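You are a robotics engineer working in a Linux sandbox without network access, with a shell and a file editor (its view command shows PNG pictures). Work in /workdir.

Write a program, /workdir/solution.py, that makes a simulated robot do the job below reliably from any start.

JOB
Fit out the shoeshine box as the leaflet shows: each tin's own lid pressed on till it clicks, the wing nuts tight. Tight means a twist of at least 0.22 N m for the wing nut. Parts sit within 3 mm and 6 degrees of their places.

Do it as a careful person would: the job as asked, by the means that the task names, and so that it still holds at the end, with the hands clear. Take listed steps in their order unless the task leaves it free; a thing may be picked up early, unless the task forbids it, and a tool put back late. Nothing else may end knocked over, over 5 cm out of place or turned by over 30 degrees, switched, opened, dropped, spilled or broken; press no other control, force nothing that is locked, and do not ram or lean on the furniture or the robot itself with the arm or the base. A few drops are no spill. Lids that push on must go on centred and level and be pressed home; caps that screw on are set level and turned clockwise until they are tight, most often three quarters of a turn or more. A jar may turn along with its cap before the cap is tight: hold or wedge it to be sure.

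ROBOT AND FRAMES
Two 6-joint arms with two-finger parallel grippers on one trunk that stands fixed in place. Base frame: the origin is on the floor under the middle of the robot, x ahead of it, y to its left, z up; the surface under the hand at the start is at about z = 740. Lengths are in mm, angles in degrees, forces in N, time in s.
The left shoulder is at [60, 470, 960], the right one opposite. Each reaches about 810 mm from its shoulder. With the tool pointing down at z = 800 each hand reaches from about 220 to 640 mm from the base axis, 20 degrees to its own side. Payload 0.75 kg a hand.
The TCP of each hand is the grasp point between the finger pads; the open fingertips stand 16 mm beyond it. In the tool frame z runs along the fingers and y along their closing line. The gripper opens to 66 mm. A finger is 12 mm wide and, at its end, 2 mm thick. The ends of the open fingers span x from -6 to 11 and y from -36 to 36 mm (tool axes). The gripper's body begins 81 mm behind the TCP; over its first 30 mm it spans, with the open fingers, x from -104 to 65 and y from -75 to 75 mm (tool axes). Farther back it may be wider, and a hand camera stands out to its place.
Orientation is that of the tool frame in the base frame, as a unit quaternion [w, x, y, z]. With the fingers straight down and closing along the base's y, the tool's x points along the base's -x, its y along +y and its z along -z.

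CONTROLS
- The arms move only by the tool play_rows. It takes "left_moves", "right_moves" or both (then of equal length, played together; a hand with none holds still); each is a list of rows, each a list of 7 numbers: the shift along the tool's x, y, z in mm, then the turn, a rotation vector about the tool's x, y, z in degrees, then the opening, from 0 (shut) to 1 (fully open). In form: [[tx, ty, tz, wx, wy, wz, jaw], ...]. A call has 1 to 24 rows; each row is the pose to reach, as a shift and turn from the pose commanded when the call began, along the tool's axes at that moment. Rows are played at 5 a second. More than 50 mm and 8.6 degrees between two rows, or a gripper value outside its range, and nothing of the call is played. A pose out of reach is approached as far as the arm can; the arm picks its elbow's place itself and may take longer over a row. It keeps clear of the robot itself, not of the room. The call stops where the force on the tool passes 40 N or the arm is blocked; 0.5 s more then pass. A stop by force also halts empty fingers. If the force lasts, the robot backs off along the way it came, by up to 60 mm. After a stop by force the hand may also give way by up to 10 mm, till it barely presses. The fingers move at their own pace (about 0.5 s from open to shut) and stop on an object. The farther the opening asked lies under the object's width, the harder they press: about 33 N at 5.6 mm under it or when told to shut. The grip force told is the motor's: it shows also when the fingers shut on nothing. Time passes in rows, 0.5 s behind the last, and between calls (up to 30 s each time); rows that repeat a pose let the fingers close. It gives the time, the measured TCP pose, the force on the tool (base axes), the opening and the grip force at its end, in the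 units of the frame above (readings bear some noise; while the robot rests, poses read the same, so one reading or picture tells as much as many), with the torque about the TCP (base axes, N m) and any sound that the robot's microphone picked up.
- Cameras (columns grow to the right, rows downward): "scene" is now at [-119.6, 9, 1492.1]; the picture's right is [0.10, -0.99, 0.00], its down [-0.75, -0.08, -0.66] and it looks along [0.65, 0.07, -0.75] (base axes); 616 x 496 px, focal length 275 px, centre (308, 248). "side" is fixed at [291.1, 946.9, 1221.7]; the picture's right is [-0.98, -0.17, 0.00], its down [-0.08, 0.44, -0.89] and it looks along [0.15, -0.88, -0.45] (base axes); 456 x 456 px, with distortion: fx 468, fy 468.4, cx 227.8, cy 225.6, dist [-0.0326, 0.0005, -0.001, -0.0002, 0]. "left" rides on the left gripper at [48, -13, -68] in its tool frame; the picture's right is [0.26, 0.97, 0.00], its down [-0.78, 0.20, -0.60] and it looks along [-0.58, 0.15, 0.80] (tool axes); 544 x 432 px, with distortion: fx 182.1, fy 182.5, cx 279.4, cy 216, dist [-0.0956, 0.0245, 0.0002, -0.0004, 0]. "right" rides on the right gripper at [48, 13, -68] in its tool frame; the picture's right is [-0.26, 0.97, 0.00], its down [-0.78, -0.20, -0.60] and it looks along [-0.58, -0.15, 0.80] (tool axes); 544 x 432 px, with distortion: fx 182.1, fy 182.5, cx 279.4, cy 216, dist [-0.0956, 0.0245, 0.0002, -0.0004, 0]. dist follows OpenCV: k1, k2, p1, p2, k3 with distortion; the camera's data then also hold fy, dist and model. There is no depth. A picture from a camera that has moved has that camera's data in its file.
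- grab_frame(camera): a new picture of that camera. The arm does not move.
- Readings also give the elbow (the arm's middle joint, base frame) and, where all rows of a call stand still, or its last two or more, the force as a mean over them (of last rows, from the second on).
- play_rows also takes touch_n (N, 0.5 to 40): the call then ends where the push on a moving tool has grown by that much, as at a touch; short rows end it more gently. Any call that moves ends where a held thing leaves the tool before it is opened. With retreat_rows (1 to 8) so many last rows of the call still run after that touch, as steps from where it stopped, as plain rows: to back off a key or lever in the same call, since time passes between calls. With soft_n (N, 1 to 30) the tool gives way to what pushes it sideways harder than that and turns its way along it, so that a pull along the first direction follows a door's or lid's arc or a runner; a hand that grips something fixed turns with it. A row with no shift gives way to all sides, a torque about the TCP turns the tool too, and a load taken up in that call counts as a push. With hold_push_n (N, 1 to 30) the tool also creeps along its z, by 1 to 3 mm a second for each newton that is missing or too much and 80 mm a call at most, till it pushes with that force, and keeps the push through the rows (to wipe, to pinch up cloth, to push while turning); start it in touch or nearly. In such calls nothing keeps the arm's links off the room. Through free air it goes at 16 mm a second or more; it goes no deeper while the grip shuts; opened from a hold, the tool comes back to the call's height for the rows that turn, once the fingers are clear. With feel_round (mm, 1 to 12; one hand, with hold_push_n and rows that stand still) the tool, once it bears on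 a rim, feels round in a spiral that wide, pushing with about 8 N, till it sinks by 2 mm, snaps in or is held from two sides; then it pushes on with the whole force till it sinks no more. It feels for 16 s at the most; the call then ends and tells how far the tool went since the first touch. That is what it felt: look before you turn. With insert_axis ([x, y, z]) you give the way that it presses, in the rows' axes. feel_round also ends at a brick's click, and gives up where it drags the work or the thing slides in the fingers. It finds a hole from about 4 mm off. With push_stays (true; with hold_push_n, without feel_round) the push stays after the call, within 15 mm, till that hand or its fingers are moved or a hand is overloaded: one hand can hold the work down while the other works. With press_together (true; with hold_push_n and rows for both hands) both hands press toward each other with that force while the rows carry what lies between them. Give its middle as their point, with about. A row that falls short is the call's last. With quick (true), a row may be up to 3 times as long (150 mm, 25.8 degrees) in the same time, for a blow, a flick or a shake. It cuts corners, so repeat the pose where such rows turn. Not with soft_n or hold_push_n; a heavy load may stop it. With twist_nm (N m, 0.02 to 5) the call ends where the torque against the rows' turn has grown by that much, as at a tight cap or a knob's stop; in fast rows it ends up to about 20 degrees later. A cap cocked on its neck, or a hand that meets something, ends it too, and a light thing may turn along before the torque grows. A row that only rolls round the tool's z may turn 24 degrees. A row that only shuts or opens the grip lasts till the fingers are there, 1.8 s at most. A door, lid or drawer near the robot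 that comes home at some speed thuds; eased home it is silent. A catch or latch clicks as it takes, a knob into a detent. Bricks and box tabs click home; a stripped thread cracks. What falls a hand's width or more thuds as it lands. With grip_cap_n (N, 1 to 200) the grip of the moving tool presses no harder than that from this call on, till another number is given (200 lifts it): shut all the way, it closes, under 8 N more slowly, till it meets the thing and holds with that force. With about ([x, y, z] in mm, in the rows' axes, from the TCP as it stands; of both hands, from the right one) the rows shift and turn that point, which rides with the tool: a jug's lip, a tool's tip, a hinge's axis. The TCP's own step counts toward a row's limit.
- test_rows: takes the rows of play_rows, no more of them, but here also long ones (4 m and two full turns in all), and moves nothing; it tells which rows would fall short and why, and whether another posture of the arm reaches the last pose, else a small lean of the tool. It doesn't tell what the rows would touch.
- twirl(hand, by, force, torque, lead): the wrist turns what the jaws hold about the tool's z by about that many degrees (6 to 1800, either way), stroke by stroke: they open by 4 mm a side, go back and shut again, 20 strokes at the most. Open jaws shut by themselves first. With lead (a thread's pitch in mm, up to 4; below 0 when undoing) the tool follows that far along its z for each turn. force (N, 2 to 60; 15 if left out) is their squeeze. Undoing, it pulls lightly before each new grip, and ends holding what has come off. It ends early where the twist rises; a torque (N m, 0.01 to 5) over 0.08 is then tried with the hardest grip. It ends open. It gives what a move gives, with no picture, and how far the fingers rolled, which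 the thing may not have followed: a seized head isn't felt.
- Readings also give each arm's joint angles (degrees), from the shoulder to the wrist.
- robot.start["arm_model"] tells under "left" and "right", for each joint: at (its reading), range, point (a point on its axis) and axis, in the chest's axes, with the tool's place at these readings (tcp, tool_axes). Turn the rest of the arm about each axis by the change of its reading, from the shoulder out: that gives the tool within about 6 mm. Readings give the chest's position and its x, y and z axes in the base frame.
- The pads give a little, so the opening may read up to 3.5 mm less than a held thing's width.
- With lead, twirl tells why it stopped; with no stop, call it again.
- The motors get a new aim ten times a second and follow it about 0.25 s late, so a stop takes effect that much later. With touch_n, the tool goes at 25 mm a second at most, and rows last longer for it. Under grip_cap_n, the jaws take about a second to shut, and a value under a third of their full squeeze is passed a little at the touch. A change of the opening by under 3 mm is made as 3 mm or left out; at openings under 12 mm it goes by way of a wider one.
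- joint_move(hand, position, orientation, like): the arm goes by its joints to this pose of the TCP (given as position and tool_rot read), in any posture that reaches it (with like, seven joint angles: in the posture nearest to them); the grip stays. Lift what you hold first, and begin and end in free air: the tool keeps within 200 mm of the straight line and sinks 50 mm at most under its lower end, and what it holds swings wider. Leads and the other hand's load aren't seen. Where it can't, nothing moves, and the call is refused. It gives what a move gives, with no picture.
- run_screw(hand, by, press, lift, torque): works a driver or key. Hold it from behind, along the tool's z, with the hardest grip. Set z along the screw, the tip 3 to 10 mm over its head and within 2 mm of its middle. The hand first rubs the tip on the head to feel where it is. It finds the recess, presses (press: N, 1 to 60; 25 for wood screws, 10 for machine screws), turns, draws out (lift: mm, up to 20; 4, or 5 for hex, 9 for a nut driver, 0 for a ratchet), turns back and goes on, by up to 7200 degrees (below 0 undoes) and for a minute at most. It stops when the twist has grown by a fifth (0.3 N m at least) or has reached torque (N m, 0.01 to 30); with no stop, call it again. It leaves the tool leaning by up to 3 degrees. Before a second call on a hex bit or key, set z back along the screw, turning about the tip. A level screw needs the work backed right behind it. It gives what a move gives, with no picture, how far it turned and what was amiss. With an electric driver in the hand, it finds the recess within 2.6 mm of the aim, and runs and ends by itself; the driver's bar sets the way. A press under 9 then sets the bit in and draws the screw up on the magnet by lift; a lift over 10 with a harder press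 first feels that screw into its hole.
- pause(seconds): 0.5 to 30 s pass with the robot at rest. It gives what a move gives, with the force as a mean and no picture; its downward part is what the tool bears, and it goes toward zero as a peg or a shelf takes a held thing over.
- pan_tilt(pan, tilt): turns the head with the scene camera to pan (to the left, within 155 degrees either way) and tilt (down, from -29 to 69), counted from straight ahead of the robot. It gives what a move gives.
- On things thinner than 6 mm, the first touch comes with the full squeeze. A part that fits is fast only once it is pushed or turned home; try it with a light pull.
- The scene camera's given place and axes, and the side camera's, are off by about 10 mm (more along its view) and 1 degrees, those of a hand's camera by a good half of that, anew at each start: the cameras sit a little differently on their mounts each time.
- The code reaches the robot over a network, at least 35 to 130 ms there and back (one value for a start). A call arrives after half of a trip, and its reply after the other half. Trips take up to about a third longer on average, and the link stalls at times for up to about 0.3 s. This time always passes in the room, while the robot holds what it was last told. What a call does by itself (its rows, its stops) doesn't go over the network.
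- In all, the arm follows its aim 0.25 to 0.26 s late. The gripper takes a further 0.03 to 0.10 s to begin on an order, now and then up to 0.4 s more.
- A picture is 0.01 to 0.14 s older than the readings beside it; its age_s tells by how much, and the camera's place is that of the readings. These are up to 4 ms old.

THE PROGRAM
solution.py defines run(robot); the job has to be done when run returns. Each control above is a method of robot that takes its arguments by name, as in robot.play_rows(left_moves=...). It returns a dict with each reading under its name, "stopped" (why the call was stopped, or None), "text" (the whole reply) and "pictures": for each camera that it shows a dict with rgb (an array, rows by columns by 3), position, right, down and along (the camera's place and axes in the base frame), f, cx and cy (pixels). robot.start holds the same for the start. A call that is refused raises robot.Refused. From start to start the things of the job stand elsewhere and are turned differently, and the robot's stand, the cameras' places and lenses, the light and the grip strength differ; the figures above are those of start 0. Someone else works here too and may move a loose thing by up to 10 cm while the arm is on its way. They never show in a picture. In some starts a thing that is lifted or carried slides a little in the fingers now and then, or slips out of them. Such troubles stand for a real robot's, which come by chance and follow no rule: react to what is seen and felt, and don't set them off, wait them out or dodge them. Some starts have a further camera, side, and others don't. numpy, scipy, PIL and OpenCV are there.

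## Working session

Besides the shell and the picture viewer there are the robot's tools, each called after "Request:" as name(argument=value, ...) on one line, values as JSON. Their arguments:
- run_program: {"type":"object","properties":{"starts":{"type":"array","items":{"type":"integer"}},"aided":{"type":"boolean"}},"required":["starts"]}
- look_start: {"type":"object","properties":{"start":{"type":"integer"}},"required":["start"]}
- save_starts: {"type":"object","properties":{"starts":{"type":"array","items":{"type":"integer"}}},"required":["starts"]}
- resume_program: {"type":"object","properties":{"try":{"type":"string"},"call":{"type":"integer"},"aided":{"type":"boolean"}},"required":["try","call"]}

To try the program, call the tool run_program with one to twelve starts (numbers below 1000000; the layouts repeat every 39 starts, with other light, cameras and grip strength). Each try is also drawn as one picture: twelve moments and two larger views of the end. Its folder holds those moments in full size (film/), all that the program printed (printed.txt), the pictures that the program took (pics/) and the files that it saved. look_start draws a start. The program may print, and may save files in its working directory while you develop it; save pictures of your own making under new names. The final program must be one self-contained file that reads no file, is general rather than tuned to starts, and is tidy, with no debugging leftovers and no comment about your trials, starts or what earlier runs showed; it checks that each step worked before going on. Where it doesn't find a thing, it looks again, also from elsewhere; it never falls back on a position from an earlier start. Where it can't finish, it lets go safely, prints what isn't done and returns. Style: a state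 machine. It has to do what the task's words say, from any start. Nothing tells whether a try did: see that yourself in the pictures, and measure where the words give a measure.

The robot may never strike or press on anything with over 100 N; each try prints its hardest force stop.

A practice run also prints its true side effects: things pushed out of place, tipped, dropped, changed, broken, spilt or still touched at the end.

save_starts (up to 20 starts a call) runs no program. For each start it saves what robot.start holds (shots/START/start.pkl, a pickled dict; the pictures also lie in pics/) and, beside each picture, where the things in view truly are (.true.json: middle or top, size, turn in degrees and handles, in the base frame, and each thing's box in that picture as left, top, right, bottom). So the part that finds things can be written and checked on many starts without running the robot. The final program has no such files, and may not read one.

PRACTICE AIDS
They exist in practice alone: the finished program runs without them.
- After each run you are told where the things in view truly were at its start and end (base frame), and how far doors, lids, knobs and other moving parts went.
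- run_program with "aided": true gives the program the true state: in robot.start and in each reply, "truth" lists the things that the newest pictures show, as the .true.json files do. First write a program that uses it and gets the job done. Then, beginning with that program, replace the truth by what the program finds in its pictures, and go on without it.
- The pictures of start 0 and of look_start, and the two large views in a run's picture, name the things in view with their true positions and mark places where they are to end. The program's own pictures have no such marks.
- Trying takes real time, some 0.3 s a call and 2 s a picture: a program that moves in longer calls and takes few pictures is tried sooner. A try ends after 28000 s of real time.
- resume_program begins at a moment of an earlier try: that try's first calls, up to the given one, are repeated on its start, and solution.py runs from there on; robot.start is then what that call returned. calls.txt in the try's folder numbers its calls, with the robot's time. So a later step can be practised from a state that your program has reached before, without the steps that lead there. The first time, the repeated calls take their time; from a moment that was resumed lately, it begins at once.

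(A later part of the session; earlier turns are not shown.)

```bash
cd /workdir && sed -n 1,260p src/i_hands.py
```

```text
# ---------------------------------------------------------------- what the hands do

PARK = {hand: pose((250, -side * 520, 1080), DOWN) for hand, side in SIDE.items()}
ENTRY = {"long": 32, "short": 35, "tin": 7, "lid": 8, "bottle": 7, "dauber": 7, "bar": 28, "nut": 12, "pad": 12}
FEEL_PUSH = {"tin": 4, "bottle": 4, "bar": 6, "nut": 3, "pad": 6}
PECKS = [(0, 0)] * 3 + [(r * math.cos(2.4 * k), r * math.sin(2.4 * k)) for k, r in enumerate(np.linspace(0.6, 1.6, 10))]
LID_TOP, PRESS_FORCES = 10.4, (8, 16, 24, 30, 36)
SEATED, PERCHED = (0.8, 0.8, 0.3, 0.3, 0.3, 0.3), (10, 10, 8, 3, 3, 3)
ASKEW = {"long": (1, 0.5, 3, 0.3, 2, 0.2), "short": (1, 0.5, 3, 0.3, 4, 0.3), "bar": (1, 1, 4, 3, 2, 0.5), "pad": (3, 3, 3, 4, 4, 2)}
THIN_KINDS = DIVIDERS + ("nut",)
SURE_MERITS = (1.12, 1.02, 0.96, 0.92, 0.88, 0.85)
THREAD_START, TIGHT, STEADY_FORCE = 6.0, 0.4, 12.0


class Hands:
    """The moves of the job. Each checks that it worked and raises Trouble if it did not."""

    def __init__(self, cell, planner, finder, layout):
        self.cell, self.planner, self.finder, self.layout = cell, planner, finder, layout
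        self.box, self.bar, self.helper = cell.first("box"), cell.first("bar"), None

    def park(self, but=None):
        self.helper = None
        for arm in sorted(self.cell.arms.values(), key=lambda arm: -arm.T[2, 3]):
            if arm is not but and norm(unstep(inv(PARK[arm.hand]) @ arm.read)) > 40:
                self.planner.travel(arm, arm.tool_at(joints_for(arm.hand, PARK[arm.hand])))

    def retreat(self, arm, height=45):
        """Draw a hand up and away from whatever it touches."""
        ways = (lifted(arm.T, height), lifted(arm.T, height / 2), arm.T @ pose((0, 0, -height)))
        path = next(filter(None, (arm.line(T, 8) for T in ways)), None)
        if path:
            with contextlib.suppress(Trouble):
                arm.follow(path)

    @staticmethod
    def holds(arm):
        return max(arm.grasp.width - 4, 1.2) < arm.width < arm.grasp.width + 2.5

    def check_hold(self, arm):
        if not self.holds(arm):
            raise Trouble(f"the {arm.hand} hand has no proper hold")

    def clasp(self, plan, thing):
        """Shut the fingers on a thing; if they hold it, it goes along with them from now on."""
        arm = plan.arm
        arm.grasp, local = plan.grasp, inv(arm.T) @ thing.T @ plan.pick.twin
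        closing = plan.grasp.width + (vec(8, 4, 0, -4) if thing.fallen else vec(0))
        arm.grip(*closing[closing > 12], SHUT)
        if self.holds(arm):
            thing.put(arm, local, 1, 1, 1.5, 2, 2, 1.5)
            thing.seated = False

    def near(self, thing):
        """The large things that help to place a hand near a thing."""
        return [t for t in (self.box, self.bar) if t is not thing and t.known and not isinstance(t.parent, Arm)
                and norm((t.T - thing.T)[:3, 3]) < 330]

    def watch(self, arm, thing):
        """Look at a thing at the box, with the other hand too if it helps; the box has to show where it is expected."""
        things = [self.box] + [self.bar] * (self.bar.seated and thing is not self.bar) + [thing]
        if not any([self.box in self.cell.look(eye, *things)[1] for eye in (arm, self.helper) if eye]):
            if self.helper or not arm.held:
                raise Trouble("the box is not where it was")
            self.call_helper(arm, thing)
            self.watch(arm, thing)

    def call_helper(self, arm, thing):
        """Bring the idle hand to where it sees the held thing's foot from another side, and a divider by its face."""
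        if not self.helper:
            foot = at(thing.T, (STUD_X * (thing is self.bar) * SIDE[arm.hand] * np.sign(thing.T[1, 0]), 0, 0))
            eyes = [at(arm.T, arm.camera.local[:3, 3])]
            if thing.kind in DIVIDERS:
                foot, eyes = thing.middle, [thing.middle + thing.T[:3, :3] @ ry(angle) @ EZ for angle in range(-90, 91, 20)]
            helper, T = self.planner.vantage(foot, eyes)
            self.planner.travel(helper, T, FULL_OPENING)
            self.helper = helper

    @staticmethod
    def above(thing, hold, height):
        """The tool's pose over a grasp, with its fingertips so high above the thing."""
        tool = thing.T @ hold
        return lifted(tool, at(thing.T, thing.shape.points)[:, 2].max() - at(tool, PINCH)[2] + height)

    def approach(self, plan, thing):
        """Bring the open hand over a thing and look at it. Tells whether the plan's grasp still fits."""
        arm, hold, expected = plan.arm, plan.pick.twin @ plan.grasp.tool, thing.T
        self.planner.travel(arm, self.above(thing, hold, 28), plan.grasp.wide)
        view, shown = self.cell.look(arm, *self.near(thing), thing)
        if thing not in shown and not thing.parent and not self.finder.confirm(thing, view):
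            raise Trouble(f"the {thing.name} is not where it was")
        self.finder.turn_over(thing, [view])
        q, obstacles = arm.joints(thing.T @ hold), self.planner.obstacles(arm, [thing])
        return (norm((thing.T - expected)[:3, 3]) < 20 and q is not None
                and self.planner.clearance(arm, q, plan.grasp.wide, obstacles, 1) > 0)

    def pick(self, plan, thing):
        arm, hold = plan.arm, plan.pick.twin @ plan.grasp.tool
        arm.go(self.above(thing, hold, 9), 10)
        self.cell.look(arm, thing)
        arm.settle(self.above(thing, hold, 8), 2.0)
        if thing.fallen and thing.kind in THIN_KINDS:
            arm.go(raised(thing.T @ hold, 6), 5)
            arm.settle(raised(thing.T @ hold, 6), 0.8)
            arm.go(raised(thing.T @ hold, -2.5), 1.5, free=False)
        else:
            arm.go(thing.T @ hold, 7)
            arm.settle(thing.T @ hold, 1.5)
        lift = ENTRY[thing.kind] + 15 if thing.parent else 30
        self.clasp(plan, thing)
        self.check_hold(arm)
        arm.go(raised(arm.T, lift), 5)
        self.check_hold(arm)
        self.cell.look(arm, thing)

    def hand_over(self, plan, thing):
        """Let the other hand take the held thing over in the air."""
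        giver, taker = thing.parent, plan.arm

        def tool(back):
            return thing.T @ plan.pick.twin @ plan.grasp.tool @ pose((0, 0, -back))

        self.park(but=giver)
        self.planner.travel(giver, plan.goal.T @ inv(thing.local))
        self.planner.travel(taker, tool(55), plan.grasp.wide)
        for back in (35, 20, 0):
            self.check_hold(giver)
            if not (self.cell.look(giver, thing)[1] + self.cell.look(taker, thing)[1]):
                raise Trouble(f"the {thing.name} does not show in the hand")
            taker.go(tool(back), 5)
        taker.settle(tool(0), 1.2)
        self.clasp(plan, thing)
        idle = self.cell.other(thing.parent)
        idle.grip(min(FULL_OPENING, idle.grasp.width + 10))
        idle.go(idle.T @ pose((0, 0, -55)), 5)
        self.park(but=thing.parent)
        self.check_hold(taker)
        self.cell.look(taker, thing)

    def stance_for(self, plan, thing):
        """The stance at a plan's goal for the thing as it now lies in the hand."""
        grasp = plan.grasp._replace(tool=inv(thing.local))
        return self.planner.placing(plan.arm, thing, grasp, plan.goal, 40.0) or plan.place

    def let_go(self, plan, thing, parent):
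        """Unload the arm, open the fingers as far as there is room, and draw them up."""
        arm, grasp = plan.arm, plan.grasp
        self.park(but=arm)
        obstacles = self.planner.obstacles(arm)
        openings = np.linspace(grasp.wide, grasp.loose, 5)
        arm.grip(SHUT)
        thing.hand_to(parent, 0.5, 0.5, 1, 1, 1, 0.5)
        arm.grip(next((o for o in openings if self.planner.clearance(arm, arm.q, o, obstacles, 2) > 1.5), grasp.loose))
        self.retreat(arm, 45)

    def set_down(self, plan, thing):
        """Stand the held thing on the table or on the bar."""
        arm = plan.arm
        place = plan.goal.T @ self.stance_for(plan, thing).twin
        self.planner.travel(arm, raised(place, 30) @ inv(thing.local))
        self.check_hold(arm)
        self.cell.look(arm, *self.near(thing), thing)
        arm.go(raised(place, 6) @ inv(thing.local), 6)
        self.cell.look(arm, thing)
        arm.go(raised(place, -1.5) @ inv(thing.local), 2, free=False)
        self.check_hold(arm)
        self.let_go(plan, thing, None)
        thing.put(None, flat(*thing.T[:2, 3], place[2, 3], yaw_of(thing.T)), self.finder.doubt(thing))
        self.cell.look(arm, thing)

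    def lay_down(self, arm):
        """Get rid of a held thing that can't be stood up: on a free spot if there is one, else where it is."""
        thing, tool = arm.held, self.planner.bedding(arm)
        if tool is not None:
            with contextlib.suppress(Trouble):
                self.planner.travel(arm, raised(tool, 30))
                self.cell.look(arm, *self.near(thing), thing)
                arm.go(raised(tool, 6), 6)
                arm.go(raised(tool, -1), 2, free=False)
                arm.grip(SHUT)
        thing.lose()
        arm.grip(arm.grasp.wide)
        self.retreat(arm, 80)

    def hover(self, plan, thing, seat):
        """Bring the held thing just over its seat in the box, looking at both as it comes nearer."""
        arm, entry = plan.arm, ENTRY[thing.kind]

        def aim(height, swing=0):
            return self.box.T @ raised(seat, height) @ flat(0, 0, 0, swing) @ inv(thing.local)

        def room(swing):
            q = arm.joints(aim(entry + 24, swing))
            return -99 if q is None else self.planner.clearance(arm, q, arm.width, self.planner.obstacles(arm), 9, thing) - strain(q)

        swing = max((20, -20, 15, -15, 25, -25), key=room) if thing.kind == "long" else 0
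        self.planner.travel(arm, aim(max(entry + 24, 45), swing))
        for height, swing in [(entry + 14, swing)] * bool(swing) + [(entry + 12, 0), (entry + 4, 0)]:
            self.check_hold(arm)
            self.watch(arm, thing)
            arm.go(aim(height, swing), 5)

    def height(self, thing, seat):
        return (inv(self.box.T @ seat) @ thing.T)[2, 3]

    def sink(self, plan, thing, seat, floor):
        """Lower the held thing into its seat down to floor: straight if it goes, else feeling or pecking for it."""
        arm, entry = plan.arm, ENTRY[thing.kind]
        for count, peck in enumerate(PECKS[:4] if thing.kind in FEEL_PUSH else PECKS):
            def aim(height):
                return self.box.T @ shifted(seat, (*peck, height)) @ inv(thing.local)
            if count or thing.kind == "dauber":
                with contextlib.suppress(Trouble):
                    self.call_helper(arm, thing)
            self.watch(arm, thing)
            if floor > entry - 3:
                return arm.poise(aim(floor), thing.local[:3, 3])
            arm.settle(aim(entry + 2.5))
            for stop in sorted({max(floor, entry - 4.5), floor}, reverse=True):
                arm.go(aim(stop), 1.5 if stop > entry - 8 else 3, free=False)
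                if self.height(thing, seat) > stop + 2.5:
                    break
            if self.height(thing, seat) > floor + 2.5 and thing.kind in FEEL_PUSH:
                arm.follow([arm.q] * 2, hold_push_n=FEEL_PUSH[thing.kind], feel_round=3, insert_axis=(-arm.T[2, :3]).tolist())
            self.check_hold(arm)
            self.watch(arm, thing)
            if self.height(thing, seat) < floor + 3:
                return None
            arm.go(raised(arm.T, entry + 4 - self.height(thing, seat)), 3)
        raise Trouble(f"the {thing.name} does not go in")

    def sway_down(self, arm, divider, start, depth, across, along):
        """Lower the held divider from the pose start, while it sways along its slots and each of its ends across."""
        path = []
        for k in range(round(4 * depth)):
            one, other = across * math.sin(k / 1.9), across * math.cos(k / 1.9)
            sway = flat(along * math.sin(k / 1.3), (one + other) / 2, -k / 4, math.degrees((one - other) / 2 / divider.shape.high[0]))
            path.append(arm.joints(start @ sway @ inv(divider.local)))
        if any(q is None for q in path):
            raise Trouble(f"the {arm.hand} arm can't reach there")
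        arm.follow(path, free=False)
        self.check_hold(arm)
        self.watch(arm, divider)

    def slot_in(self, arm, divider, seat):
        """Get both ends of a divider into their slots, then a short one's notch over the long one, and push it home."""
        entry = ENTRY[divider.kind]
        with contextlib.suppress(Trouble):
            self.call_helper(arm, divider)
        for sway in (1.2, 1.8, 2.2):
            self.watch(arm, divider)
            arm.settle(self.box.T @ raised(seat, entry + 3) @ inv(divider.local), 0.7)
            self.watch(arm, divider)
            self.sway_down(arm, divider, self.box.T @ raised(seat, entry + 1), entry - 23, sway, 0.7 * sway)
            ends = at(inv(self.box.T) @ divider.T, corners(vec(-1, 1) * divider.shape.high[0], [0], [0]))
            if ends[:, 2].max() < WALL_Z - 1.5:
                break
            arm.go(raised(arm.T, entry + 8 - self.height(divider, seat)), 3)
```

```bash
cd /workdir && sed -n 260,520p src/i_hands.py
```

```text
            arm.go(raised(arm.T, entry + 8 - self.height(divider, seat)), 3)
        else:
            raise Trouble(f"the {divider.name} does not go in")
        for sway in (0.8, 1.6):
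            if divider.kind == "short" and self.height(divider, seat) > 15:
                arm.go(raised(arm.T, 21 - self.height(divider, seat)), 2, free=False)
                self.sway_down(arm, divider, divider.T, 11, 0, sway)
        arm.go(raised(arm.T, -1.5 - self.height(divider, seat)), 2, free=False)
        self.watch(arm, divider)
        if self.height(divider, seat) > 8:
            raise Trouble(f"the {divider.name} does not go home")

    def insert(self, plan, thing):
        stance = self.stance_for(plan, thing)
        seat = plan.goal.local @ stance.twin
        self.hover(plan, thing, seat)
        if thing.kind in DIVIDERS:
            self.slot_in(plan.arm, thing, seat)
        else:
            self.sink(plan, thing, seat, stance.drop)
        self.let_go(plan, thing, self.box)
        thing.put(self.box, seat, *SEATED)

    def look_at(self, point, views):
        """One more view of a point, from another side than these."""
        arm, T = self.planner.vantage(point, [view.frame().T[:3, 3] for view in views])
        self.park(but=arm)
        self.planner.travel(arm, T, FULL_OPENING)
        return self.cell.look(arm, *[t for t in (self.box, self.bar) if t.known and (t is self.box or t.seated)])

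    def trace(self, thing):
        """Find a thing that has slipped or been moved: look round its last place, from ever more sides till it is sure."""
        last, thing.last = thing.last[:3, 3], None
        self.park()
        views, point = [self.cell.picture()], np.r_[last[:2], TABLE_Z + 20]
        for sure in SURE_MERITS:
            views.append(self.look_at(point, views[1:])[0])
            merit, T, doubt = self.finder.locate(thing, views, last, len(views) > 2)
            looked, point = point, at(T, thing.shape.middle) if merit > 0.7 else np.r_[last[:2] + RANDOM.normal(0, 50, 2), TABLE_Z + 20]
            if merit > sure and norm(point - looked) < (10 if doubt is PROPPED else 100):
                thing.put(None, T, *doubt)
                self.finder.follow_up(views[::-1], [thing])
                self.finder.turn_over(thing, views)
                return self.finder.look_round(thing, views)
        self.finder.ghosts.append(last)
        raise Trouble(f"the {thing.name} is not to be seen")

    def verify(self, thing, seat):
        """Measure how a thing has come to lie in the box; from more sides, unless it plainly is in its seat."""
        thing.put(self.box, seat, *SEATED)
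        top = at(thing.T, EZ * thing.shape.high[2])
        arm = next((arm for arm in self.cell.arms.values() if norm(arm.T[:3, 3] - top) < 130), None)
        view, shown = self.cell.look(arm, self.box) if arm else self.look_at(top, [])
        if self.box not in shown:
            raise Trouble("the box is not where it was")
        views, doubt = [view], ASKEW.get(thing.kind, (4, 4, 2, 7, 7, 0))
        while True:
            seated = self.finder.rate(thing, self.box, seat, SEATED, views)[0]
            askew, local = self.finder.rate(thing, self.box, raised(seat, 3), doubt, views)
            askew -= (0.11 if len(views) == 1 else 0.05) + 0.25 * ((inv(seat) @ local)[2, 3] < -0.7)
            if seated > max(askew, 0.85) or len(views) == 3:
                break
            views.append(self.look_at(top, views)[0])
        if max(seated, askew) < 0.62:
            thing.lose()
            raise Trouble(f"the {thing.name} is not in its place")
        thing.put(self.box, seat if seated > askew else local, *SEATED)
        self.finder.follow_up(views, [thing])

    def alight(self, arm, tool, ground):
        """Bring the shut fingertips down to a pose on or beside a thing, looking at that thing on the way."""
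        tool = inv(ground.T) @ tool
        self.planner.travel(arm, raised(ground.T @ tool, 40), SHUT)
        self.cell.look(arm, ground)
        arm.go(raised(ground.T @ tool, 10), 7)
        arm.settle(raised(ground.T @ tool, 8), 1.2)
        arm.go(ground.T @ tool, 2, free=False)

    def touch(self, thing, point, busy=None):
        """Set the shut fingertips of the free hand that gets there best on a point of a thing. Gives that arm."""
        touched = [thing] + [t for t in self.cell.things if t.kind == "tin"]
        stances = [(stance, arm) for arm in self.cell.arms.values()
                   if arm is not busy and (stance := self.planner.poke(arm, point, self.planner.obstacles(arm, touched)))]
        if not stances:
            raise Trouble(f"no fingertip gets at the {thing.name}")
        stance, arm = min(stances, key=lambda pair: pair[0].cost)
        if not busy:
            self.park(but=arm)
        self.alight(arm, stance.tool, thing.parent or thing)
        return arm

    def press(self, lid):
        """Press a lid straight down, harder and harder, till it clicks."""
        arm, known = self.touch(lid, at(lid.T, EZ * LID_TOP)), len(self.cell.sounds)
        touch = arm.q
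        for force in PRESS_FORCES:
            stopped = arm.follow([arm.bearing(touch, -EZ * share * force) for share in (0.85, 1, 1)], free=False)["stopped"]
            if stopped or self.cell.sounds[known:]:
                break
        if not stopped:
            arm.follow([arm.bearing(touch, -EZ * share * force) for share in (0.6, 0.2)], free=False)
        self.retreat(arm)

    def push(self, thing, ways):
        """Push a thing from the side along the first of some ways for which there is room. Gives that way."""
        self.park()
        way, shove = next(((way, shove) for way in ways if (shove := self.planner.shove(thing, way))), (None, None))
        if not shove:
            raise Trouble(f"no fingertip gets beside the {thing.name}")
        arm, ground = shove.arm, thing.parent or thing
        end = inv(ground.T) @ shifted(shove.tool, shove.stroke)
        self.alight(arm, shove.tool, ground)
        arm.go(ground.T @ end, max(1.5, norm(way) / 16), free=False)
        arm.go(shifted(ground.T @ end, -5 * unit(shove.stroke)), 3, free=False)
        self.retreat(arm)
        return way

    def start_nut(self, plan, nut):
        """Set the held nut on its stud with the wrist wound back, and turn it under a light push."""
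        arm = plan.arm
        seats = [plan.goal.local @ twin for twin in TWINS["tin"]]
        rolls = [(abs(SIDE[arm.hand] * q[5] + 155), k) for k, seat in enumerate(seats)
                 if (q := arm.joints(self.box.T @ seat @ inv(nut.local))) is not None]
        if not rolls:
            raise Trouble("the stud is out of reach")
        seat = seats[min(rolls)[1]]
        self.hover(plan, nut, seat)
        self.sink(plan, nut, seat, THREAD_START)
        self.park(but=arm)
        while SIDE[arm.hand] * arm.q[5] < 100:
            before = arm.q[5]
            reply = arm.roll(65, 6.5, -nut.local[:3, 2], about=nut.local[:3, 3].tolist(), hold_push_n=3, twist_nm=0.3)
            if reply["stopped"] or abs(arm.q[5] - before) < 30:
                break
        self.check_hold(arm)
        height = self.height(nut, seat)
        self.let_go(plan, nut, self.box)
        nut.put(self.box, flat(*seat[:2, 3], seat[2, 3] + height, yaw_of(nut.local)), 0.3, 0.3, 1, 0.5, 0.5, 3)
        self.watch(arm, nut)

    def straddle(self, arm, nut):
        """The tool's pose with a finger on either side of a nut's hub, between its wings, the wrist wound back."""
        axis = flat(*nut.T[:3, 3], yaw_of(nut.T))
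        tools = [axis @ pose((0, 0, 22), rz(yaw) @ DOWN) @ pose((-1, 0, 0)) for yaw in (-20, 160)]
        rolls = [(abs(SIDE[arm.hand] * q[5] + 60), k) for k, T in enumerate(tools) if (q := arm.joints(T)) is not None]
        if not rolls:
            raise Trouble("the stud is out of reach")
        return tools[min(rolls)[1]]

    def screw(self, nut):
        """Run a started nut down by its wings, half a turn a stroke, and tighten it."""
        arm = min(self.cell.arms.values(), key=lambda arm: reach(arm, nut.T[:3, 3]))
        self.planner.travel(arm, raised(self.straddle(arm, nut), 24), 50)
        idle = []
        for _ in range(16):
            self.watch(arm, nut)
            tool = self.straddle(arm, nut)
            turn_back = SIDE[arm.hand] * (arm.joints(tool)[5] - arm.q[5])
            if abs(turn_back) > 20:
                arm.roll(turn_back, 20)
            arm.settle(tool, 0.8)
            arm.grip(20)
            begin = arm.q[5]
            reply = arm.roll(min(215, 160 - SIDE[arm.hand] * begin), 10, twist_nm=0.15)
            tight = bool(reply["stopped"]) and self.tighten(arm, float(np.median(idle or [0.12])))
            idle += [] if reply["stopped"] else [arm.twist]
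            turned = SIDE[arm.hand] * (arm.q[5] - begin)
            nut.local = nut.local @ flat(0, 0, -turned / 430, min(0, 35 - turned))
            nut.loosen(0, 0, 0.3, 0, 0, 8)
            arm.roll(-8, 8)
            arm.grip(50)
            if self.helper:
                self.retreat(self.helper)
                self.park(but=arm)
            if tight:
                self.retreat(arm, 35)
                self.watch(arm, nut)
                return
            arm.roll(8 - turned, 20)
        raise Trouble("the nut does not tighten")

    def tighten(self, arm, idle):
        """Turn on in small steps till the twist is well above that of the wrist alone."""
        twists = [abs(arm.twist) - abs(idle)]
        while len(twists) < 50 and SIDE[arm.hand] * arm.q[5] < 165:
            if np.mean(twists[-2:]) >= TIGHT:
                return True
            if not self.helper and sum(twist > 0.12 for twist in twists) > 15:
                self.steady(arm)
            arm.roll(1.0 if twists[-1] > 0.12 else 2.5, 5)
            twists.append(abs(arm.twist) - abs(idle))
        return False

    def steady(self, arm):
        """Keep the box from turning along with a nut: the other hand bears on the far end of the bar."""
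        helper = self.touch(self.bar, self.bar.summit(self.bar.T[:3, 0] * 105 * SIDE[arm.hand] * np.sign(self.bar.T[1, 0])), arm)
        helper.follow([helper.bearing(helper.q, -EZ * STEADY_FORCE)] * 2, free=False)
        self.helper = helper

    def pinch_stud(self, arm, x, lean):
        def tool(height):
            return raised(self.layout.stud_tool(arm, self.box.T, x, lean), height)
        self.planner.travel(arm, tool(40), 30)
        self.cell.measure(self.cell.picture(arm), self.box, doubts=self.box.doubts + [PERCHED])
        arm.go(tool(22), 8)
        self.cell.look(arm, self.box)
        arm.go(tool(0), 6)
        arm.settle(tool(0), 1.0)
        arm.grasp = STUD_GRASP
        arm.grip(SHUT)
        self.check_hold(arm)

    def haul(self, haul):
        """Take the box by its two studs and set it down at its new place."""
        (near, near_x), (far, far_x) = haul.near, haul.far
        leans = self.layout.stud_leans(near, near_x, haul.pull + self.layout.carry(haul.pull[-1], haul.goal))
        self.pinch_stud(near, near_x, leans[0])
        if len(haul.pull) > 1:
            near.follow(self.layout.stud_path(near, near_x, haul.pull, leans), free=False)
            self.box.put(None, haul.pull[-1], 4, 6, 3, 1, 1.5, 2)
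            self.check_hold(near)
            self.cell.look(None, self.box)
            self.cell.look(near, self.box)
        self.pinch_stud(far, far_x, self.layout.stud_leans(far, far_x, [self.box.T] + self.layout.carry(self.box.T, haul.goal))[0])
        for _ in range(5):
            self.carry((near, far) if near_x > 0 else (far, near), haul.goal)
            if norm((self.box.T - haul.goal)[:3, 3] * vec(0.5, 0.5, 1)) < 8 and abs(wrap(yaw_of(self.box.T) - yaw_of(haul.goal))) < 5:
                break
        self.box.put(None, flat(*self.box.T[:2, 3], TABLE_Z, yaw_of(self.box.T)), 4, 4, FLAT, FLAT, FLAT, 1.5)
        self.cell.play({arm: ([arm.q], 30) for arm in (near, far)}, False)
        for arm in (near, far):
            self.retreat(arm, 40)
            self.cell.look(arm, self.box)

    def carry(self, arms, goal):
        """Take the box toward goal, from where the hands hold it by its studs (that at its +x end first)."""
        def follow_hands():
            ends = np.array([at(arm.T, STUD_HOLD) for arm in arms])
            x, y, z = ends[0] - ends[1]
            R = rz(math.degrees(math.atan2(y, x))) @ ry(-math.degrees(math.atan2(z, math.hypot(x, y))))
            self.box.put(None, pose(ends.mean(0), R) @ pose(-HOLD_Z * EZ), *PERCHED)
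            return math.hypot(x, y, z) / 2

        half = follow_hands()
        poses, moves = [self.box.T] + self.layout.carry(self.box.T, goal), {}
        for arm, x in zip(arms, (half, -half)):
            self.check_hold(arm)
            leans = self.layout.stud_leans(arm, x, poses, [180 - tilt_of(inv(self.box.T) @ arm.T)])
            moves[arm] = self.layout.stud_path(arm, x, poses, leans), SHUT
        self.cell.play(moves, False)
        follow_hands()
```

```bash
cd /workdir && cat src/d_shapes.py | sed -n 1,255p
```

```text
# ---------------------------------------------------------------- the things and the gripper (mm)

TABLE_Z, TABLE_HALF = 740.0, vec(360, 625)
DECK_Z, POCKET_Z, WALL_Z, GABLE_Z, STUD_Z = 12.0, 5.0, 43.7, 121.7, 149.6
STUD_X, ROW_Y, POCKET_X, CROSS_X, DAUBER_X = 148.0, 39.0, 95.0, 47.0, 21.0
PEG_LENGTH, BAR_HEIGHT = 12.0, 16.0
DIVIDERS = ("long", "short")
ROUND_KINDS = ("tin", "lid", "bottle", "dauber")


def box_shape():
    """Origin under its middle, x along it, the tins' row and the label toward -y."""
    s = Shape()
    x_out, x_in, y_out, y_in, y_top, y_foot = 153.0, 143.15, 85.8, 76.1, 25.7, 75.8
    s.outline([(-x_out, -y_out, 0), (x_out, -y_out, 0), (x_out, y_out, 0), (-x_out, y_out, 0)])
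    s.outline([(-x_in, -y_in, DECK_Z), (x_in, -y_in, DECK_Z), (x_in, y_in, DECK_Z), (-x_in, y_in, DECK_Z)])
    s.solid(corners((-x_in, x_in), (-y_in, y_in), (0, POCKET_Z - 0.5)))
    for a in (-1, 1):
        s.solid(corners((-x_out, x_out), (a * y_out, a * y_in), (0, WALL_Z)))
        s.line((-x_out, a * y_out, WALL_Z), (x_out, a * y_out, WALL_Z))
        s.line((-x_in, a * y_in, WALL_Z), (x_in, a * y_in, WALL_Z))
        faces = (a * x_out, a * x_in)
        s.solid(np.vstack([corners(faces, (-y_foot, y_foot), (0, WALL_Z)), corners(faces, (-y_top, y_top), [GABLE_Z])]))
        s.outline(corners(faces, (-y_top, y_top), [GABLE_Z])[[0, 1, 3, 2]])
        s.cone(2.9, GABLE_Z, 2.9, STUD_Z, (a * STUD_X, 0))
        s.ring(2.9, STUD_Z, (a * STUD_X, 0))
        s.well(19.9, DECK_Z, POCKET_Z, (a * POCKET_X, ROW_Y))
        s.well(6.0, DECK_Z, POCKET_Z, (a * DAUBER_X, ROW_Y))
        for b in (-1, 1):
            s.line((a * x_out, b * y_out, 0), (a * x_out, b * y_out, WALL_Z))
            s.line((a * x_in, b * y_in, DECK_Z), (a * x_in, b * y_in, WALL_Z))
            s.line((a * x_out, b * y_out, WALL_Z), (a * x_out, b * y_foot, WALL_Z))
            s.block((a * x_in, a * (x_in - 9)), (b * 2.5, b * 8.5), (DECK_Z, WALL_Z), foot=0)
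            for x in faces:
                s.line((x, b * y_foot, WALL_Z), (x, b * y_top, GABLE_Z))
            for c in (-1, 1):
                s.block(a * CROSS_X + c * vec(2.5, 8.5), (b * y_in, b * (y_in - 6)), (DECK_Z, WALL_Z), foot=0)
    for x in (-POCKET_X, 0, POCKET_X):
        s.well(28.3, DECK_Z, POCKET_Z, (x, -ROW_Y))
    return s.done()


def divider_shape(half, notches, notches_up):
    s = Shape()
    whole, notched = (0, 36) if notches_up else (36, 0)
    cuts = [-half] + [x + side for x in notches for side in (-2.5, 2.5)] + [half]
    s.solid(corners((-half, half), (-2, 2), (whole, 18)))
    for xs in zip(cuts[::2], cuts[1::2]):
        s.solid(corners(xs, (-2, 2), (18, notched)))
    for y in (-2.05, 2.05):
        s.line((-half, y, whole), (half, y, whole))
        for a, b in zip(cuts[::2], cuts[1::2]):
            s.line((a + 2, y, notched), (b - 2, y, notched))
        for x in (-half, half):
            s.line((x, y, 0), (x, y, 36))
        for x in cuts[1:-1]:
            s.line((x, y, 18), (x, y, 18 + (notched - 18) * 0.85), spacing=5)
        for x in notches:
            s.line((x - 2.5, y, 18), (x + 2.5, y, 18))
    for x in (-half, half):
        s.line((x, -2, 36), (x, 2, 36), 2)
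    return s.done()


def tin_shape():
    s = Shape()
    s.cone(27.65, 0, 27.65, 13.6)
    s.cone(26.8, 13.6, 26.8, 21.2)
    for radius, z, weight in ((27.2, 0, 1), (27.65, 13.6, 0.5), (26.8, 21.2, 0.8)):
        s.ring(radius, z, weight=weight)
    s.well(26.0, 22, 19, weight=0.8)
    return s.done()


def lid_shape():
    s = Shape()
    s.cone(28.7, 0, 28.7, 9.2)
    s.cone(28.7, 9.2, 27.6, 10.2, weight=0)
    for radius, z, weight in ((29.1, 0, 1), (28.7, 9.2, 0.5), (27.6, 10.2, 0.5)):
        s.ring(radius, z, weight=weight)
    s.ring(24.8, 10.4, weight=2, drawn=True)
    return s.done()


def bottle_shape():
    s = Shape()
    s.cone(19.3, 0, 19.3, 56)
    s.cone(19.3, 56, 13, 64.7, weight=0)
    s.cone(13.55, 64.7, 13.55, 85)
    s.cone(13.55, 85, 12.1, 88, weight=0)
    for z in (0, 10.3, 15.2, 45.7, 50.6):
        s.ring(19.3 if z else 19, z, weight=0.4)
    s.ring(13.55, 64.7)
    s.ring(12.1, 88)
    return s.done()


def dauber_shape():
    s = Shape()
    s.cone(5.3, 0, 5.7, 57.8)
    s.cone(10.6, 57.8, 10.6, 68)
    s.cone(10.55, 68, 12.35, 84)
    for radius, z, weight in ((5.4, 0, 1), (10.6, 57.8, 0.5), (10.55, 68, 1), (12.35, 84, 1)):
        s.ring(radius, z, weight=weight)
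    return s.done()


def nut_shape():
    s = Shape()
    s.cone(8.8, 0, 7.15, 11)
    s.ring(8.8, 0)
    s.ring(7.15, 11)
    s.ring(3.2, 11, weight=2)
    wing = [(8.4, 0.6), (14.2, 6.0), (18.0, 15.0), (15.1, 19.4), (9.6, 19.0), (6.5, 11.0)]
    for a in (-1, 1):
        s.solid([(a * x, y, z) for x, z in wing for y in (-1.56, 1.56)])
        for y in (-1.56, 1.56):
            for (x0, z0), (x1, z1) in zip(wing, wing[1:]):
                s.line((a * x0, y, z0), (a * x1, y, z1), spacing=3)
    return s.done(5)


def plank_shape(half_length, half_width, height, holes):
    s = Shape()
    s.block((-half_length, half_length), (-half_width, half_width), (0, height))
    for x, radius in holes:
        s.ring(radius, height, (x, 0), 2)
    return s.done()


def rounded(half_length, half_width, radius, z):
    rim = circle(radius, z, count=16) @ rz(11.25).T
    return rim + np.sign(rim) * vec(half_length - radius, half_width - radius, 0)


def pad_shape():
    """Origin at the height of its pegs' ends."""
    s = Shape()
    s.solid(np.vstack([rounded(75, 28, 13, PEG_LENGTH), rounded(75, 28, 13, 21)]))
    s.solid(np.vstack([rounded(74, 27.3, 12, 21), rounded(74, 27.3, 12, 24.5)]))
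    s.outline(rounded(75, 28, 13, PEG_LENGTH))
    s.outline(rounded(74, 27.3, 12, 24.5))
    for x in (-45, 45):
        s.cone(3.5, 0, 3.5, PEG_LENGTH, (x, 0))
    return s.done()


def rack_shape():
    s = Shape()
    s.block((-75, 75), (-61.7, 61.7), (0, 6), sides=0)
    for xs in ((-60, -40), (40, 60)):
        for ys in ((-61.7, -45), (-39, -3), (3, 39), (45, 61.7)):
            s.block(xs, ys, (6, 18), foot=0.5)
    return s.done()


def table_shape():
    """The edges of its top, and the room beside and behind it, which the arms keep out of."""
    s = Shape()
    top = corners((-TABLE_HALF[0], TABLE_HALF[0]), (-TABLE_HALF[1], TABLE_HALF[1]), [0])
    s.outline(top[[0, 1, 3, 2]], spacing=30)
    s.line(top[0] - 30 * EZ, top[1] - 30 * EZ, spacing=30)
    s.solid(np.vstack([top - 25 * EZ, top - 30 * EZ]))
    for side in (-1, 1):
        s.solid(corners((-600, 500), side * (TABLE_HALF[1] + vec(70, 200)), (0, 700)))
    s.solid(corners((TABLE_HALF[0], 500), (-700, 700), (0, 700)))
    return s.done(400)


def leaflet_shape():
    """Origin under the middle of its lower edge; it leans back along x."""
    s = Shape()
    sheet = at(pose((0, 0, 4), ry(30)), corners((0, 3), (-210, 210), (0, 297)))
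    s.solid(sheet)
    s.outline(sheet[[0, 1, 3, 2]], spacing=20)
    return s.done(20)


def finger_edges(opening):
    """The fingers' edges and screw holes in the tool frame, to find the hand camera's place on its mount."""
    s = Shape()
    for side in (-1, 1):
        def on(x, z, out=0.0):
            return vec(x, side * (opening / 2 + 0.1 * (16 - z) + out), z)
        for a, b in ((on(-2.5, 16.1), on(7.4, 16.1)), (on(-2.5, 16.1), on(-26.2, -49.6)),
                     (on(1.26, -1.45), on(-18.25, -55.5)), (on(1.26, -1.45), on(9.5, -43.1)),
                     (on(-18.25, -55.5), on(10.4, -55.6)), (on(7.4, 16.1, 2.0), on(16.8, -31.6, 18.5))):
            s.line(a, b, spacing=4)
        s.line(on(7.4, 16.1), on(18.4, -39.3), 0.5, 4)
        for x in (-12.8, -0.8, 11.2):
            for c, d, _ in circle(1.0, 0, count=8):
                s.rows.append(np.r_[on(x + c, -61.9) + EZ * d, -0.4 * d, 0, 0.4 * c, 1, 0])
        s.solid([on(-2.3, 16.1, 0.1), on(7.2, 16.1, 0.1), on(7.2, 16.1, 0.5), on(18.1, -39.3, 0.1),
                 on(16.3, -31.6, 17.5), on(15.4, -39.3, 0.1)])
        for profile, inner in ((((18.4, -39.6), (26.4, -47.6), (26.4, -54.6), (20.4, -59.6), (16.4, -51.6)), 0.2),
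                               (((19.4, -57.6), (19.4, -81.6), (-16.6, -81.6), (-16.6, -57.6)), 1.5)):
            s.solid([on(x, z, out) for x, z in profile for out in (inner, 21)])
    return s.done()


@functools.lru_cache(maxsize=None)
def fingers_shape(opening):
    s = Shape()
    for side in (-1, 1):
        def level(xs, inner, outer, *zs):
            return corners(xs, side * (opening / 2 + vec(inner, outer)), zs)
        waist = level((-21.3, 17.8), 5.2, 24.8, -36)
        s.solid(np.vstack([level((-2.5, 7.4), 0, 2, 16), waist]))
        s.solid(np.vstack([waist, level((-26.5, 26.5), 6, 25.5, -48, -56), level((-19, 21), 7, 25, -80)]))
    return s.done(6)


def hand_shape():
    """The gripper without its fingers: rail, cameras and wrist."""
    s = Shape()
    s.solid(corners((-35, 27), (-75, 75), (-108, -79)))
    s.solid(corners((-104, -30), (-25, 25), (-130, -81)))
    s.solid(corners((33, 64), (-25, 25), (-88, -59)))
    s.solid(np.vstack([circle(48, -100, count=8), circle(48, -235, count=8)]))
    return s.done(14)


def trunk_shape():
    s = Shape()
    s.solid(corners((-200, 176), (-602, 602), (700, 833)))
    return s.done(60)


def link_shape(length, radius):
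    s = Shape()
    s.solid(np.vstack([circle(radius, -radius, count=8), circle(radius, length + radius / 2, count=8)]))
    return s.done(25)


HAND_SHAPE, FOREARM_SHAPE, UPPER_ARM_SHAPE = hand_shape(), link_shape(FOREARM, 40), link_shape(UPPER_ARM, 50)
DECK_SHAPE = plank_shape(143, 76, DECK_Z - 0.5, [])
TRUNK_SHAPE = trunk_shape()
SHAPES = {
    "table": table_shape(),
    "leaflet": leaflet_shape(),
    "box": box_shape(),
    "long": divider_shape(141, (-CROSS_X, CROSS_X), True),
    "short": divider_shape(75, (0,), False),
    "tin": tin_shape(),
    "lid": lid_shape(),
    "bottle": bottle_shape(),
    "dauber": dauber_shape(),
    "bar": plank_shape(166, 27, BAR_HEIGHT, ((-STUD_X, 3.5), (-45, 4), (45, 4), (STUD_X, 3.5))),
    "nut": nut_shape(),
    "pad": pad_shape(),
    "rack": rack_shape(),
    "rest": plank_shape(140.5, 36.4, 20, ()),
}
```

```bash
cd /workdir && cat src/b_vision.py
```

```text
# ---------------------------------------------------------------- pictures and edge models


class View:
    """One picture with its lens and the camera's place as it was read."""

    def __init__(self, picture):
        self.rgb = np.asarray(picture["rgb"], np.float32)
        self.height, self.width = self.rgb.shape[:2]
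        self.focal = vec(picture["f"], picture.get("fy", picture["f"]))
        self.centre = vec(picture["cx"], picture["cy"]) + PIXEL_ORIGIN
        self.dist = np.asarray(picture.get("dist", np.zeros(5)), float)
        axes = np.column_stack([picture["right"], picture["down"], picture["along"]])
        self.read = pose(picture["position"], Rotation.from_matrix(axes).as_matrix())
        self.tone = cv2.GaussianBlur(self.rgb / 255, (0, 0), 0.6)

    def project(self, points):
        """Pixels of points given in the camera's frame."""
        points = np.asarray(points, float)
        depth = np.maximum(points[..., 2], 1e-3)
        x, y = np.clip(points[..., 0] / depth, -4, 4), np.clip(points[..., 1] / depth, -4, 4)
        k1, k2, p1, p2, k3 = self.dist
        r2 = x * x + y * y
        radial = 1 + r2 * (k1 + r2 * (k2 + r2 * k3))
        u = x * radial + 2 * p1 * x * y + p2 * (r2 + 2 * x * x)
        v = y * radial + p1 * (r2 + 2 * y * y) + 2 * p2 * x * y
        return np.stack([u, v], -1) * self.focal + self.centre

    def rays(self, pixels):
        """Directions, in the camera's frame, that pixels look along."""
        pixels = np.asarray(pixels, float)
        xy = (pixels - self.centre) / self.focal
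        for _ in range(25):
            ray = np.concatenate([xy, np.ones_like(xy[..., :1])], -1)
            xy = xy + 0.6 * (pixels - self.project(ray)) / self.focal
        return np.concatenate([xy, np.ones_like(xy[..., :1])], -1)

    def inside(self, pixels, margin=2.0):
        u, v = pixels[..., 0], pixels[..., 1]
        return (u > margin) & (v > margin) & (u < self.width - 1 - margin) & (v < self.height - 1 - margin)

    @staticmethod
    def sample(image, pixels):
        pixels = np.asarray(pixels, np.float32)
        grid = pixels.reshape(-1, pixels.shape[-2], 2)
        out = cv2.remap(image, grid[..., 0], grid[..., 1], cv2.INTER_LINEAR, borderMode=cv2.BORDER_REPLICATE)
        return out.reshape(pixels.shape[:-1] + image.shape[2:])


PIXEL_ORIGIN = -0.5


def circle(radius, z, centre=(0, 0), count=16):
    a = np.arange(count) * 2 * math.pi / count
    return np.column_stack([centre[0] + radius * np.cos(a), centre[1] + radius * np.sin(a), np.full(count, z)])


def corners(xs, ys, zs):
    return np.array([[x, y, z] for x in xs for y in ys for z in zs], float)


def hull_planes(points):
    planes = ConvexHull(points).equations
    return planes[np.unique(np.round(planes, 3) + 0.0, axis=0, return_index=True)[1]]


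def hull_probes(points, spacing):
    """Points along the edges of a convex solid."""
    hull = ConvexHull(points)
    edges = np.unique(np.sort(hull.simplices[:, [0, 1, 1, 2, 2, 0]].reshape(-1, 2), axis=1), axis=0)
    return np.vstack([np.linspace(points[a], points[b], 2 + int(norm(points[a] - points[b]) / spacing))
                      for a, b in edges])


class Shape:
    """A rigid thing: short pieces of its edges, and convex solids that hide what lies behind."""

    def __init__(self):
        self.rows, self.cones, self.solids, self.wells = [], [], [], []

    def line(self, a, b, weight=1.0, spacing=7.0):
        a, b = np.asarray(a, float), np.asarray(b, float)
        count = max(1, round(norm(b - a) / spacing))
        for k in range(count):
            self.rows.append(np.r_[a + (b - a) * (k + 0.5) / count, (b - a) * 0.4 / count, weight, 0])

    def outline(self, points, weight=1.0, spacing=7.0):
        for a, b in zip(points, np.roll(points, -1, axis=0)):
            self.line(a, b, weight, spacing)

    def ring(self, radius, z, centre=(0, 0), weight=1.0, drawn=False):
        """A round edge, or a thin line if it is drawn."""
        count = int(np.clip(round(radius * 1.3), 12, 36))
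        for p in circle(radius, z, centre, count):
            tangent = vec(centre[1] - p[1], p[0] - centre[0], 0) * 0.7 * math.pi / count
            self.rows.append(np.r_[p, tangent, weight, drawn])

    def well(self, radius, top, bottom, centre=(0, 0), weight=1.0):
        """A round hole: its rim, and the edge of its floor as far as the rim shows it."""
        self.ring(radius, top, centre, weight)
        first = len(self.rows)
        self.ring(radius, bottom, centre, weight)
        self.wells.append((first, len(self.rows), vec(*centre), radius, top))

    def solid(self, points):
        self.solids.append(np.asarray(points, float))

    def cone(self, r0, z0, r1, z1, centre=(0, 0), weight=1.0):
        self.solid(np.vstack([circle(r0, z0, centre), circle(r1, z1, centre)]))
        if weight:
            self.cones.append((vec(*centre), r0, z0, r1, z1, weight))

    def block(self, xs, ys, zs, top=1.0, sides=1.0, foot=1.0, spacing=7.0):
        self.solid(corners(xs, ys, zs))
        rim = [(xs[0], ys[0]), (xs[1], ys[0]), (xs[1], ys[1]), (xs[0], ys[1])]
        for z, weight in ((zs[1], top), (zs[0], foot)):
            if weight:
                self.outline([(x, y, z) for x, y in rim], weight, spacing)
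        for x, y in rim if sides else []:
            self.line((x, y, zs[0]), (x, y, zs[1]), sides, spacing)

    def done(self, spacing=8.0):
        self.rows = np.array(self.rows).reshape(-1, 8)
        planes = [hull_planes(s) for s in self.solids]
        self.starts = np.cumsum([0] + [len(p) for p in planes[:-1]])
        self.planes = np.vstack(planes)
        self.points = np.vstack(self.solids)
        self.probes = np.vstack([hull_probes(s, spacing) for s in self.solids])
        self.probes = self.probes[np.unique(np.rint(self.probes * 2.5 / spacing), axis=0, return_index=True)[1]]
        self.low, self.high = self.points.min(0), self.points.max(0)
        self.middle, self.radius = (self.low + self.high) / 2, norm(self.high - self.low) / 2
        return self

    def distance(self, points, enough):
        """The least distance of points (in the shape's frame) from its solids, up to enough."""
        points = points[((points > self.low - enough) & (points < self.high + enough)).all(1)]
        if not len(points):
            return enough
        over = np.maximum.reduceat(points @ self.planes[:, :3].T + self.planes[:, 3], self.starts, 1)
        return min(enough, float(over.min()))

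    def hides(self, eye, points, grow=-0.25):
        """Which points lie behind or in this shape, seen from eye (both in its frame)."""
        near = (self.planes[:, :3] @ eye + self.planes[:, 3] - grow).astype(np.float32)
        far = (points @ self.planes[:, :3].T + self.planes[:, 3] - grow).astype(np.float32)
        cross = near / np.where(np.abs(near - far) < 1e-6, 1e-6, near - far)
        enter = np.where(near > 0, np.where(far > 0, 2, cross), 0)
        leave = np.where((near <= 0) & (far > 0), cross, 1)
        return (np.maximum.reduceat(enter, self.starts, 1) < np.minimum.reduceat(leave, self.starts, 1)).any(1)

    def depths(self, eye, rays, grow):
        """How far each ray from eye runs till it meets this shape, in its own lengths."""
        slope = (rays @ self.planes[:, :3].T).astype(np.float32)
        cross = (grow - self.planes[:, :3] @ eye - self.planes[:, 3]).astype(np.float32) / (slope + 1e-9)
        enter = np.maximum.reduceat(np.where(slope < 0, cross, 0), self.starts, 1)
        leave = np.minimum.reduceat(np.where(slope < 0, np.inf, cross), self.starts, 1)
        return np.where(enter < leave, enter, np.inf).min(1)

    def pieces(self, eye):
        """Edge pieces (middle, half length, weight, drawn) seen from eye, and whether the shape itself shows them."""
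        rows = [self.rows]
        for centre, r0, z0, r1, z1, weight in self.cones:
            off = eye[:2] - centre
            at_eye = r0 + (r1 - r0) * (eye[2] - z0) / (z1 - z0)
            spread = math.acos(np.clip(at_eye / max(norm(off), 1e-6), -1, 1))
            count = max(1, round(abs(z1 - z0) / 5))
            share = (np.arange(count)[:, None] + 0.5) / count
            for side in (-1, 1):
                a = math.atan2(off[1], off[0]) + side * spread
                low, high = (np.r_[centre + r * vec(math.cos(a), math.sin(a)), z] for r, z in ((r0, z0), (r1, z1)))
                shown = weight * (abs(at_eye) < 0.9 * norm(off))
                rest = np.tile(np.r_[(high - low) * 0.4 / count, shown, 0], (count, 1))
                rows.append(np.hstack([low + (high - low) * share, rest]))
        rows = np.vstack(rows)
        points, shown = rows[:, :3].copy(), rows[:, 6] > 0
        for first, last, centre, radius, top in self.wells:
            p = points[first:last]
            p += (eye - p) * ((top - p[:, 2:]) / (eye[2] - p[:, 2:]))
            shown[first:last] &= np.linalg.norm(p[:, :2] - centre, axis=1) < radius - 1.0
        return rows, shown & ~self.hides(eye, points)


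def gap_between(a, A, b, B, enough):
    """The clearance between shape a at pose A and shape b at pose B, up to enough."""
    if norm(at(A, a.middle) - at(B, b.middle)) > a.radius + b.radius + enough:
        return enough
    T = inv(B) @ A
    return min(b.distance(at(T, a.probes), enough), a.distance(at(inv(T), b.probes), enough))


def seen_pieces(view, shape, T, screens=()):
    """The pieces of a shape at pose T (camera's frame) that no screen (shape, pose, margin) hides."""
    rows, shown = shape.pieces(inv(T)[:3, 3])
    points = at(T, rows[:, :3])
    shown &= (points[:, 2] > 12) & view.inside(view.project(points), 3)
    for screen, place, margin in screens:
        index = np.flatnonzero(shown)
        if len(index):
            back = inv(place)
            shown[index] = ~screen.hides(back[:3, 3], at(back, points[index]), margin)
    return rows[shown], np.flatnonzero(shown)


class Edges:
    """The picture's edges found across the pieces of a shape, and how the pieces move with its pose."""

    def __init__(self, view, rows, T, reach):
        middle, half = at(T, rows[:, :3]), rows[:, 3:6] @ T[:3, :3].T
        self.pixels = view.project(middle)
        along = (view.project(middle + half) - view.project(middle - half)) / 2
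        length = np.maximum(np.linalg.norm(along, axis=1), 1e-6)
        self.normals = along[:, ::-1] * vec(1, -1) / length[:, None]
        self.weights = rows[:, 6] * np.clip(length / 2 - rows[:, 7] / 2, 0, 1)
        self.slopes = np.column_stack([((view.project(middle + 0.01 * axis) - self.pixels) * self.normals).sum(1) / 0.01
                                       for axis in T[:3, :3].T])
        self.jacobian = np.hstack([self.slopes, np.cross(rows[:, :3], self.slopes) * math.pi / 180])
        offsets = np.arange(-reach - 1.5, reach + 1.6, 0.5)
        spots = self.pixels[:, None] + along[:, None] * np.linspace(-1, 1, 4)[:, None]
        profile = view.sample(view.tone, spots[:, :, None] + self.normals[:, None, None] * offsets[:, None]).mean(1)
        strength = np.linalg.norm(profile[:, 2:] - profile[:, :-2], axis=2)
        drawn = np.flatnonzero(rows[:, 7])
        wide = np.pad(profile[drawn], ((0, 0), (2, 2), (0, 0)), "edge")
        strength[drawn] = np.sqrt(np.maximum(((wide[:, 3:-3] - wide[:, :-6]) * (wide[:, 3:-3] - wide[:, 6:])).sum(2), 0))
        before, here, after = strength[:, :-2], strength[:, 1:-1], strength[:, 2:]
        peak = np.where((here > before) & (here >= after), here, 0)
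        best = np.argsort(-peak, axis=1)[:, :int(np.clip(reach, 3, 9))]
        fine = 0.25 * (after - before) / np.maximum(2 * here - before - after, 1e-6)
        self.offsets = np.take_along_axis(offsets[2:-2] + fine, best, 1)
        self.contrast = np.take_along_axis(peak / (profile[:, 2:-2].mean(2) + 0.1), best, 1)
        self.strength = self.contrast ** 2 / (self.contrast ** 2 + FAINT_EDGE ** 2)

    def support(self, moves, blur):
        """How well the pieces lie on edges after each of these small motions."""
        grid = np.arange(-60, 60.01, 0.5)
        table = (self.strength[:, :, None] * np.exp(-0.5 * ((grid - self.offsets[:, :, None]) / blur) ** 2)).max(1)
        index = np.clip(np.rint(moves @ self.jacobian.T * 2).astype(np.int32) + 120, 0, 240)
        return table.astype(np.float32)[np.arange(len(table)), index] @ self.weights

    def nearest(self, move, blur):
        """For each piece the offset of the edge it belongs to, and the trust in that."""
        like = self.strength * np.exp(-0.5 * ((self.offsets - (self.jacobian @ move)[:, None]) / blur) ** 2)
        total = like.sum(1) + 1e-9
        return (like * self.offsets).sum(1) / total, np.minimum(like.max(1) * 1.0, 1.0)


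FAINT_EDGE = 0.035
EDGE_NOISE = 0.7
RANDOM = np.random.default_rng(0)


class Fit:
    """A shape's pose in a camera's frame, what the picture tells about it, and the share of edges found."""

    def __init__(self, T, information, gradient, score, amount):
        self.T, self.information, self.gradient, self.score, self.amount = T, information, gradient, score, amount


def search_moves(edges, spread, start, reach):
    """Draw motions from the prior and narrow down on the few that lay the pieces on edges best."""
    root = np.linalg.cholesky(spread)
    values, axes = np.linalg.eigh((edges.jacobian @ root).T @ (edges.jacobian @ root) / len(edges.weights))
    visible = np.sqrt(np.maximum(values, 1e-9))
    draws = RANDOM.normal(size=(4000, 6)) * np.minimum(1.2, visible)
    blur = max(1.0, reach / 6)
    while True:
        merit = edges.support(start + draws @ (root @ axes).T, blur) / edges.weights.sum()
        merit = merit - 0.004 * (draws ** 2).sum(1)
        kept = draws[np.argsort(-merit)[:60]]
        if blur <= 0.9:
            break
        jitter = np.minimum(0.5 * blur / visible, 0.4 * np.minimum(1, visible))
        draws = np.vstack([kept, np.repeat(kept, 25, 0) + RANDOM.normal(size=(1500, 6)) * jitter])
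        blur *= 0.7
    return start + root @ axes @ kept[0]


def settle_shape(view, shape, T, T0, prior, screens):
    """Draw a shape from T onto the nearest edges."""
    for blurs in ((2.0, 1.5, 1.2), (1.2, 1.0, 0.8), (0.8, 0.7, 0.7)):
        rows = seen_pieces(view, shape, T, screens)[0]
        if len(rows) < 6:
            return None
        edges, move, off = Edges(view, rows, T, 5), np.zeros(6), unstep(inv(T0) @ T)
        for blur in blurs:
            offset, trust = edges.nearest(move, blur)
            weighted = edges.jacobian * (trust * edges.weights / EDGE_NOISE ** 2)[:, None]
            information, gradient = weighted.T @ edges.jacobian, weighted.T @ offset
            move = np.linalg.solve(information + prior, gradient - prior @ off)
        T = T @ step(move)
    amount = float(edges.weights.sum()) + 1e-6
    return Fit(T, information, gradient - information @ move, float(trust @ edges.weights) / amount, amount)


def fit_shape(view, shape, T0, spread, screens=(), good=0.7):
    """Lay a shape on the picture's edges, from the pose T0 with the covariance spread (shape's frame)."""
    T, prior, best = T0, np.linalg.inv(spread), None
    for _ in range(3):
        rows = seen_pieces(view, shape, T, screens)[0]
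        if len(rows) < 6:
            break
        rows = rows[np.sort(RANDOM.permutation(len(rows))[:300])]
        slopes = Edges(view, rows, T, 1).jacobian
        typical = np.percentile(np.sqrt(((slopes @ spread) * slopes).sum(1)), 80)
        if typical > 1.0:
            reach = min(45, math.ceil(3 * typical) + 2)
            T = T @ step(search_moves(Edges(view, rows, T, reach), spread, -unstep(inv(T0) @ T), reach))
        fit = settle_shape(view, shape, T, T0, prior, screens)
        if fit and (best is None or fit.score > best.score):
            best = fit
        if not fit or best.score > good or typical < 4.0:
            break
        T = fit.T
    return best
```

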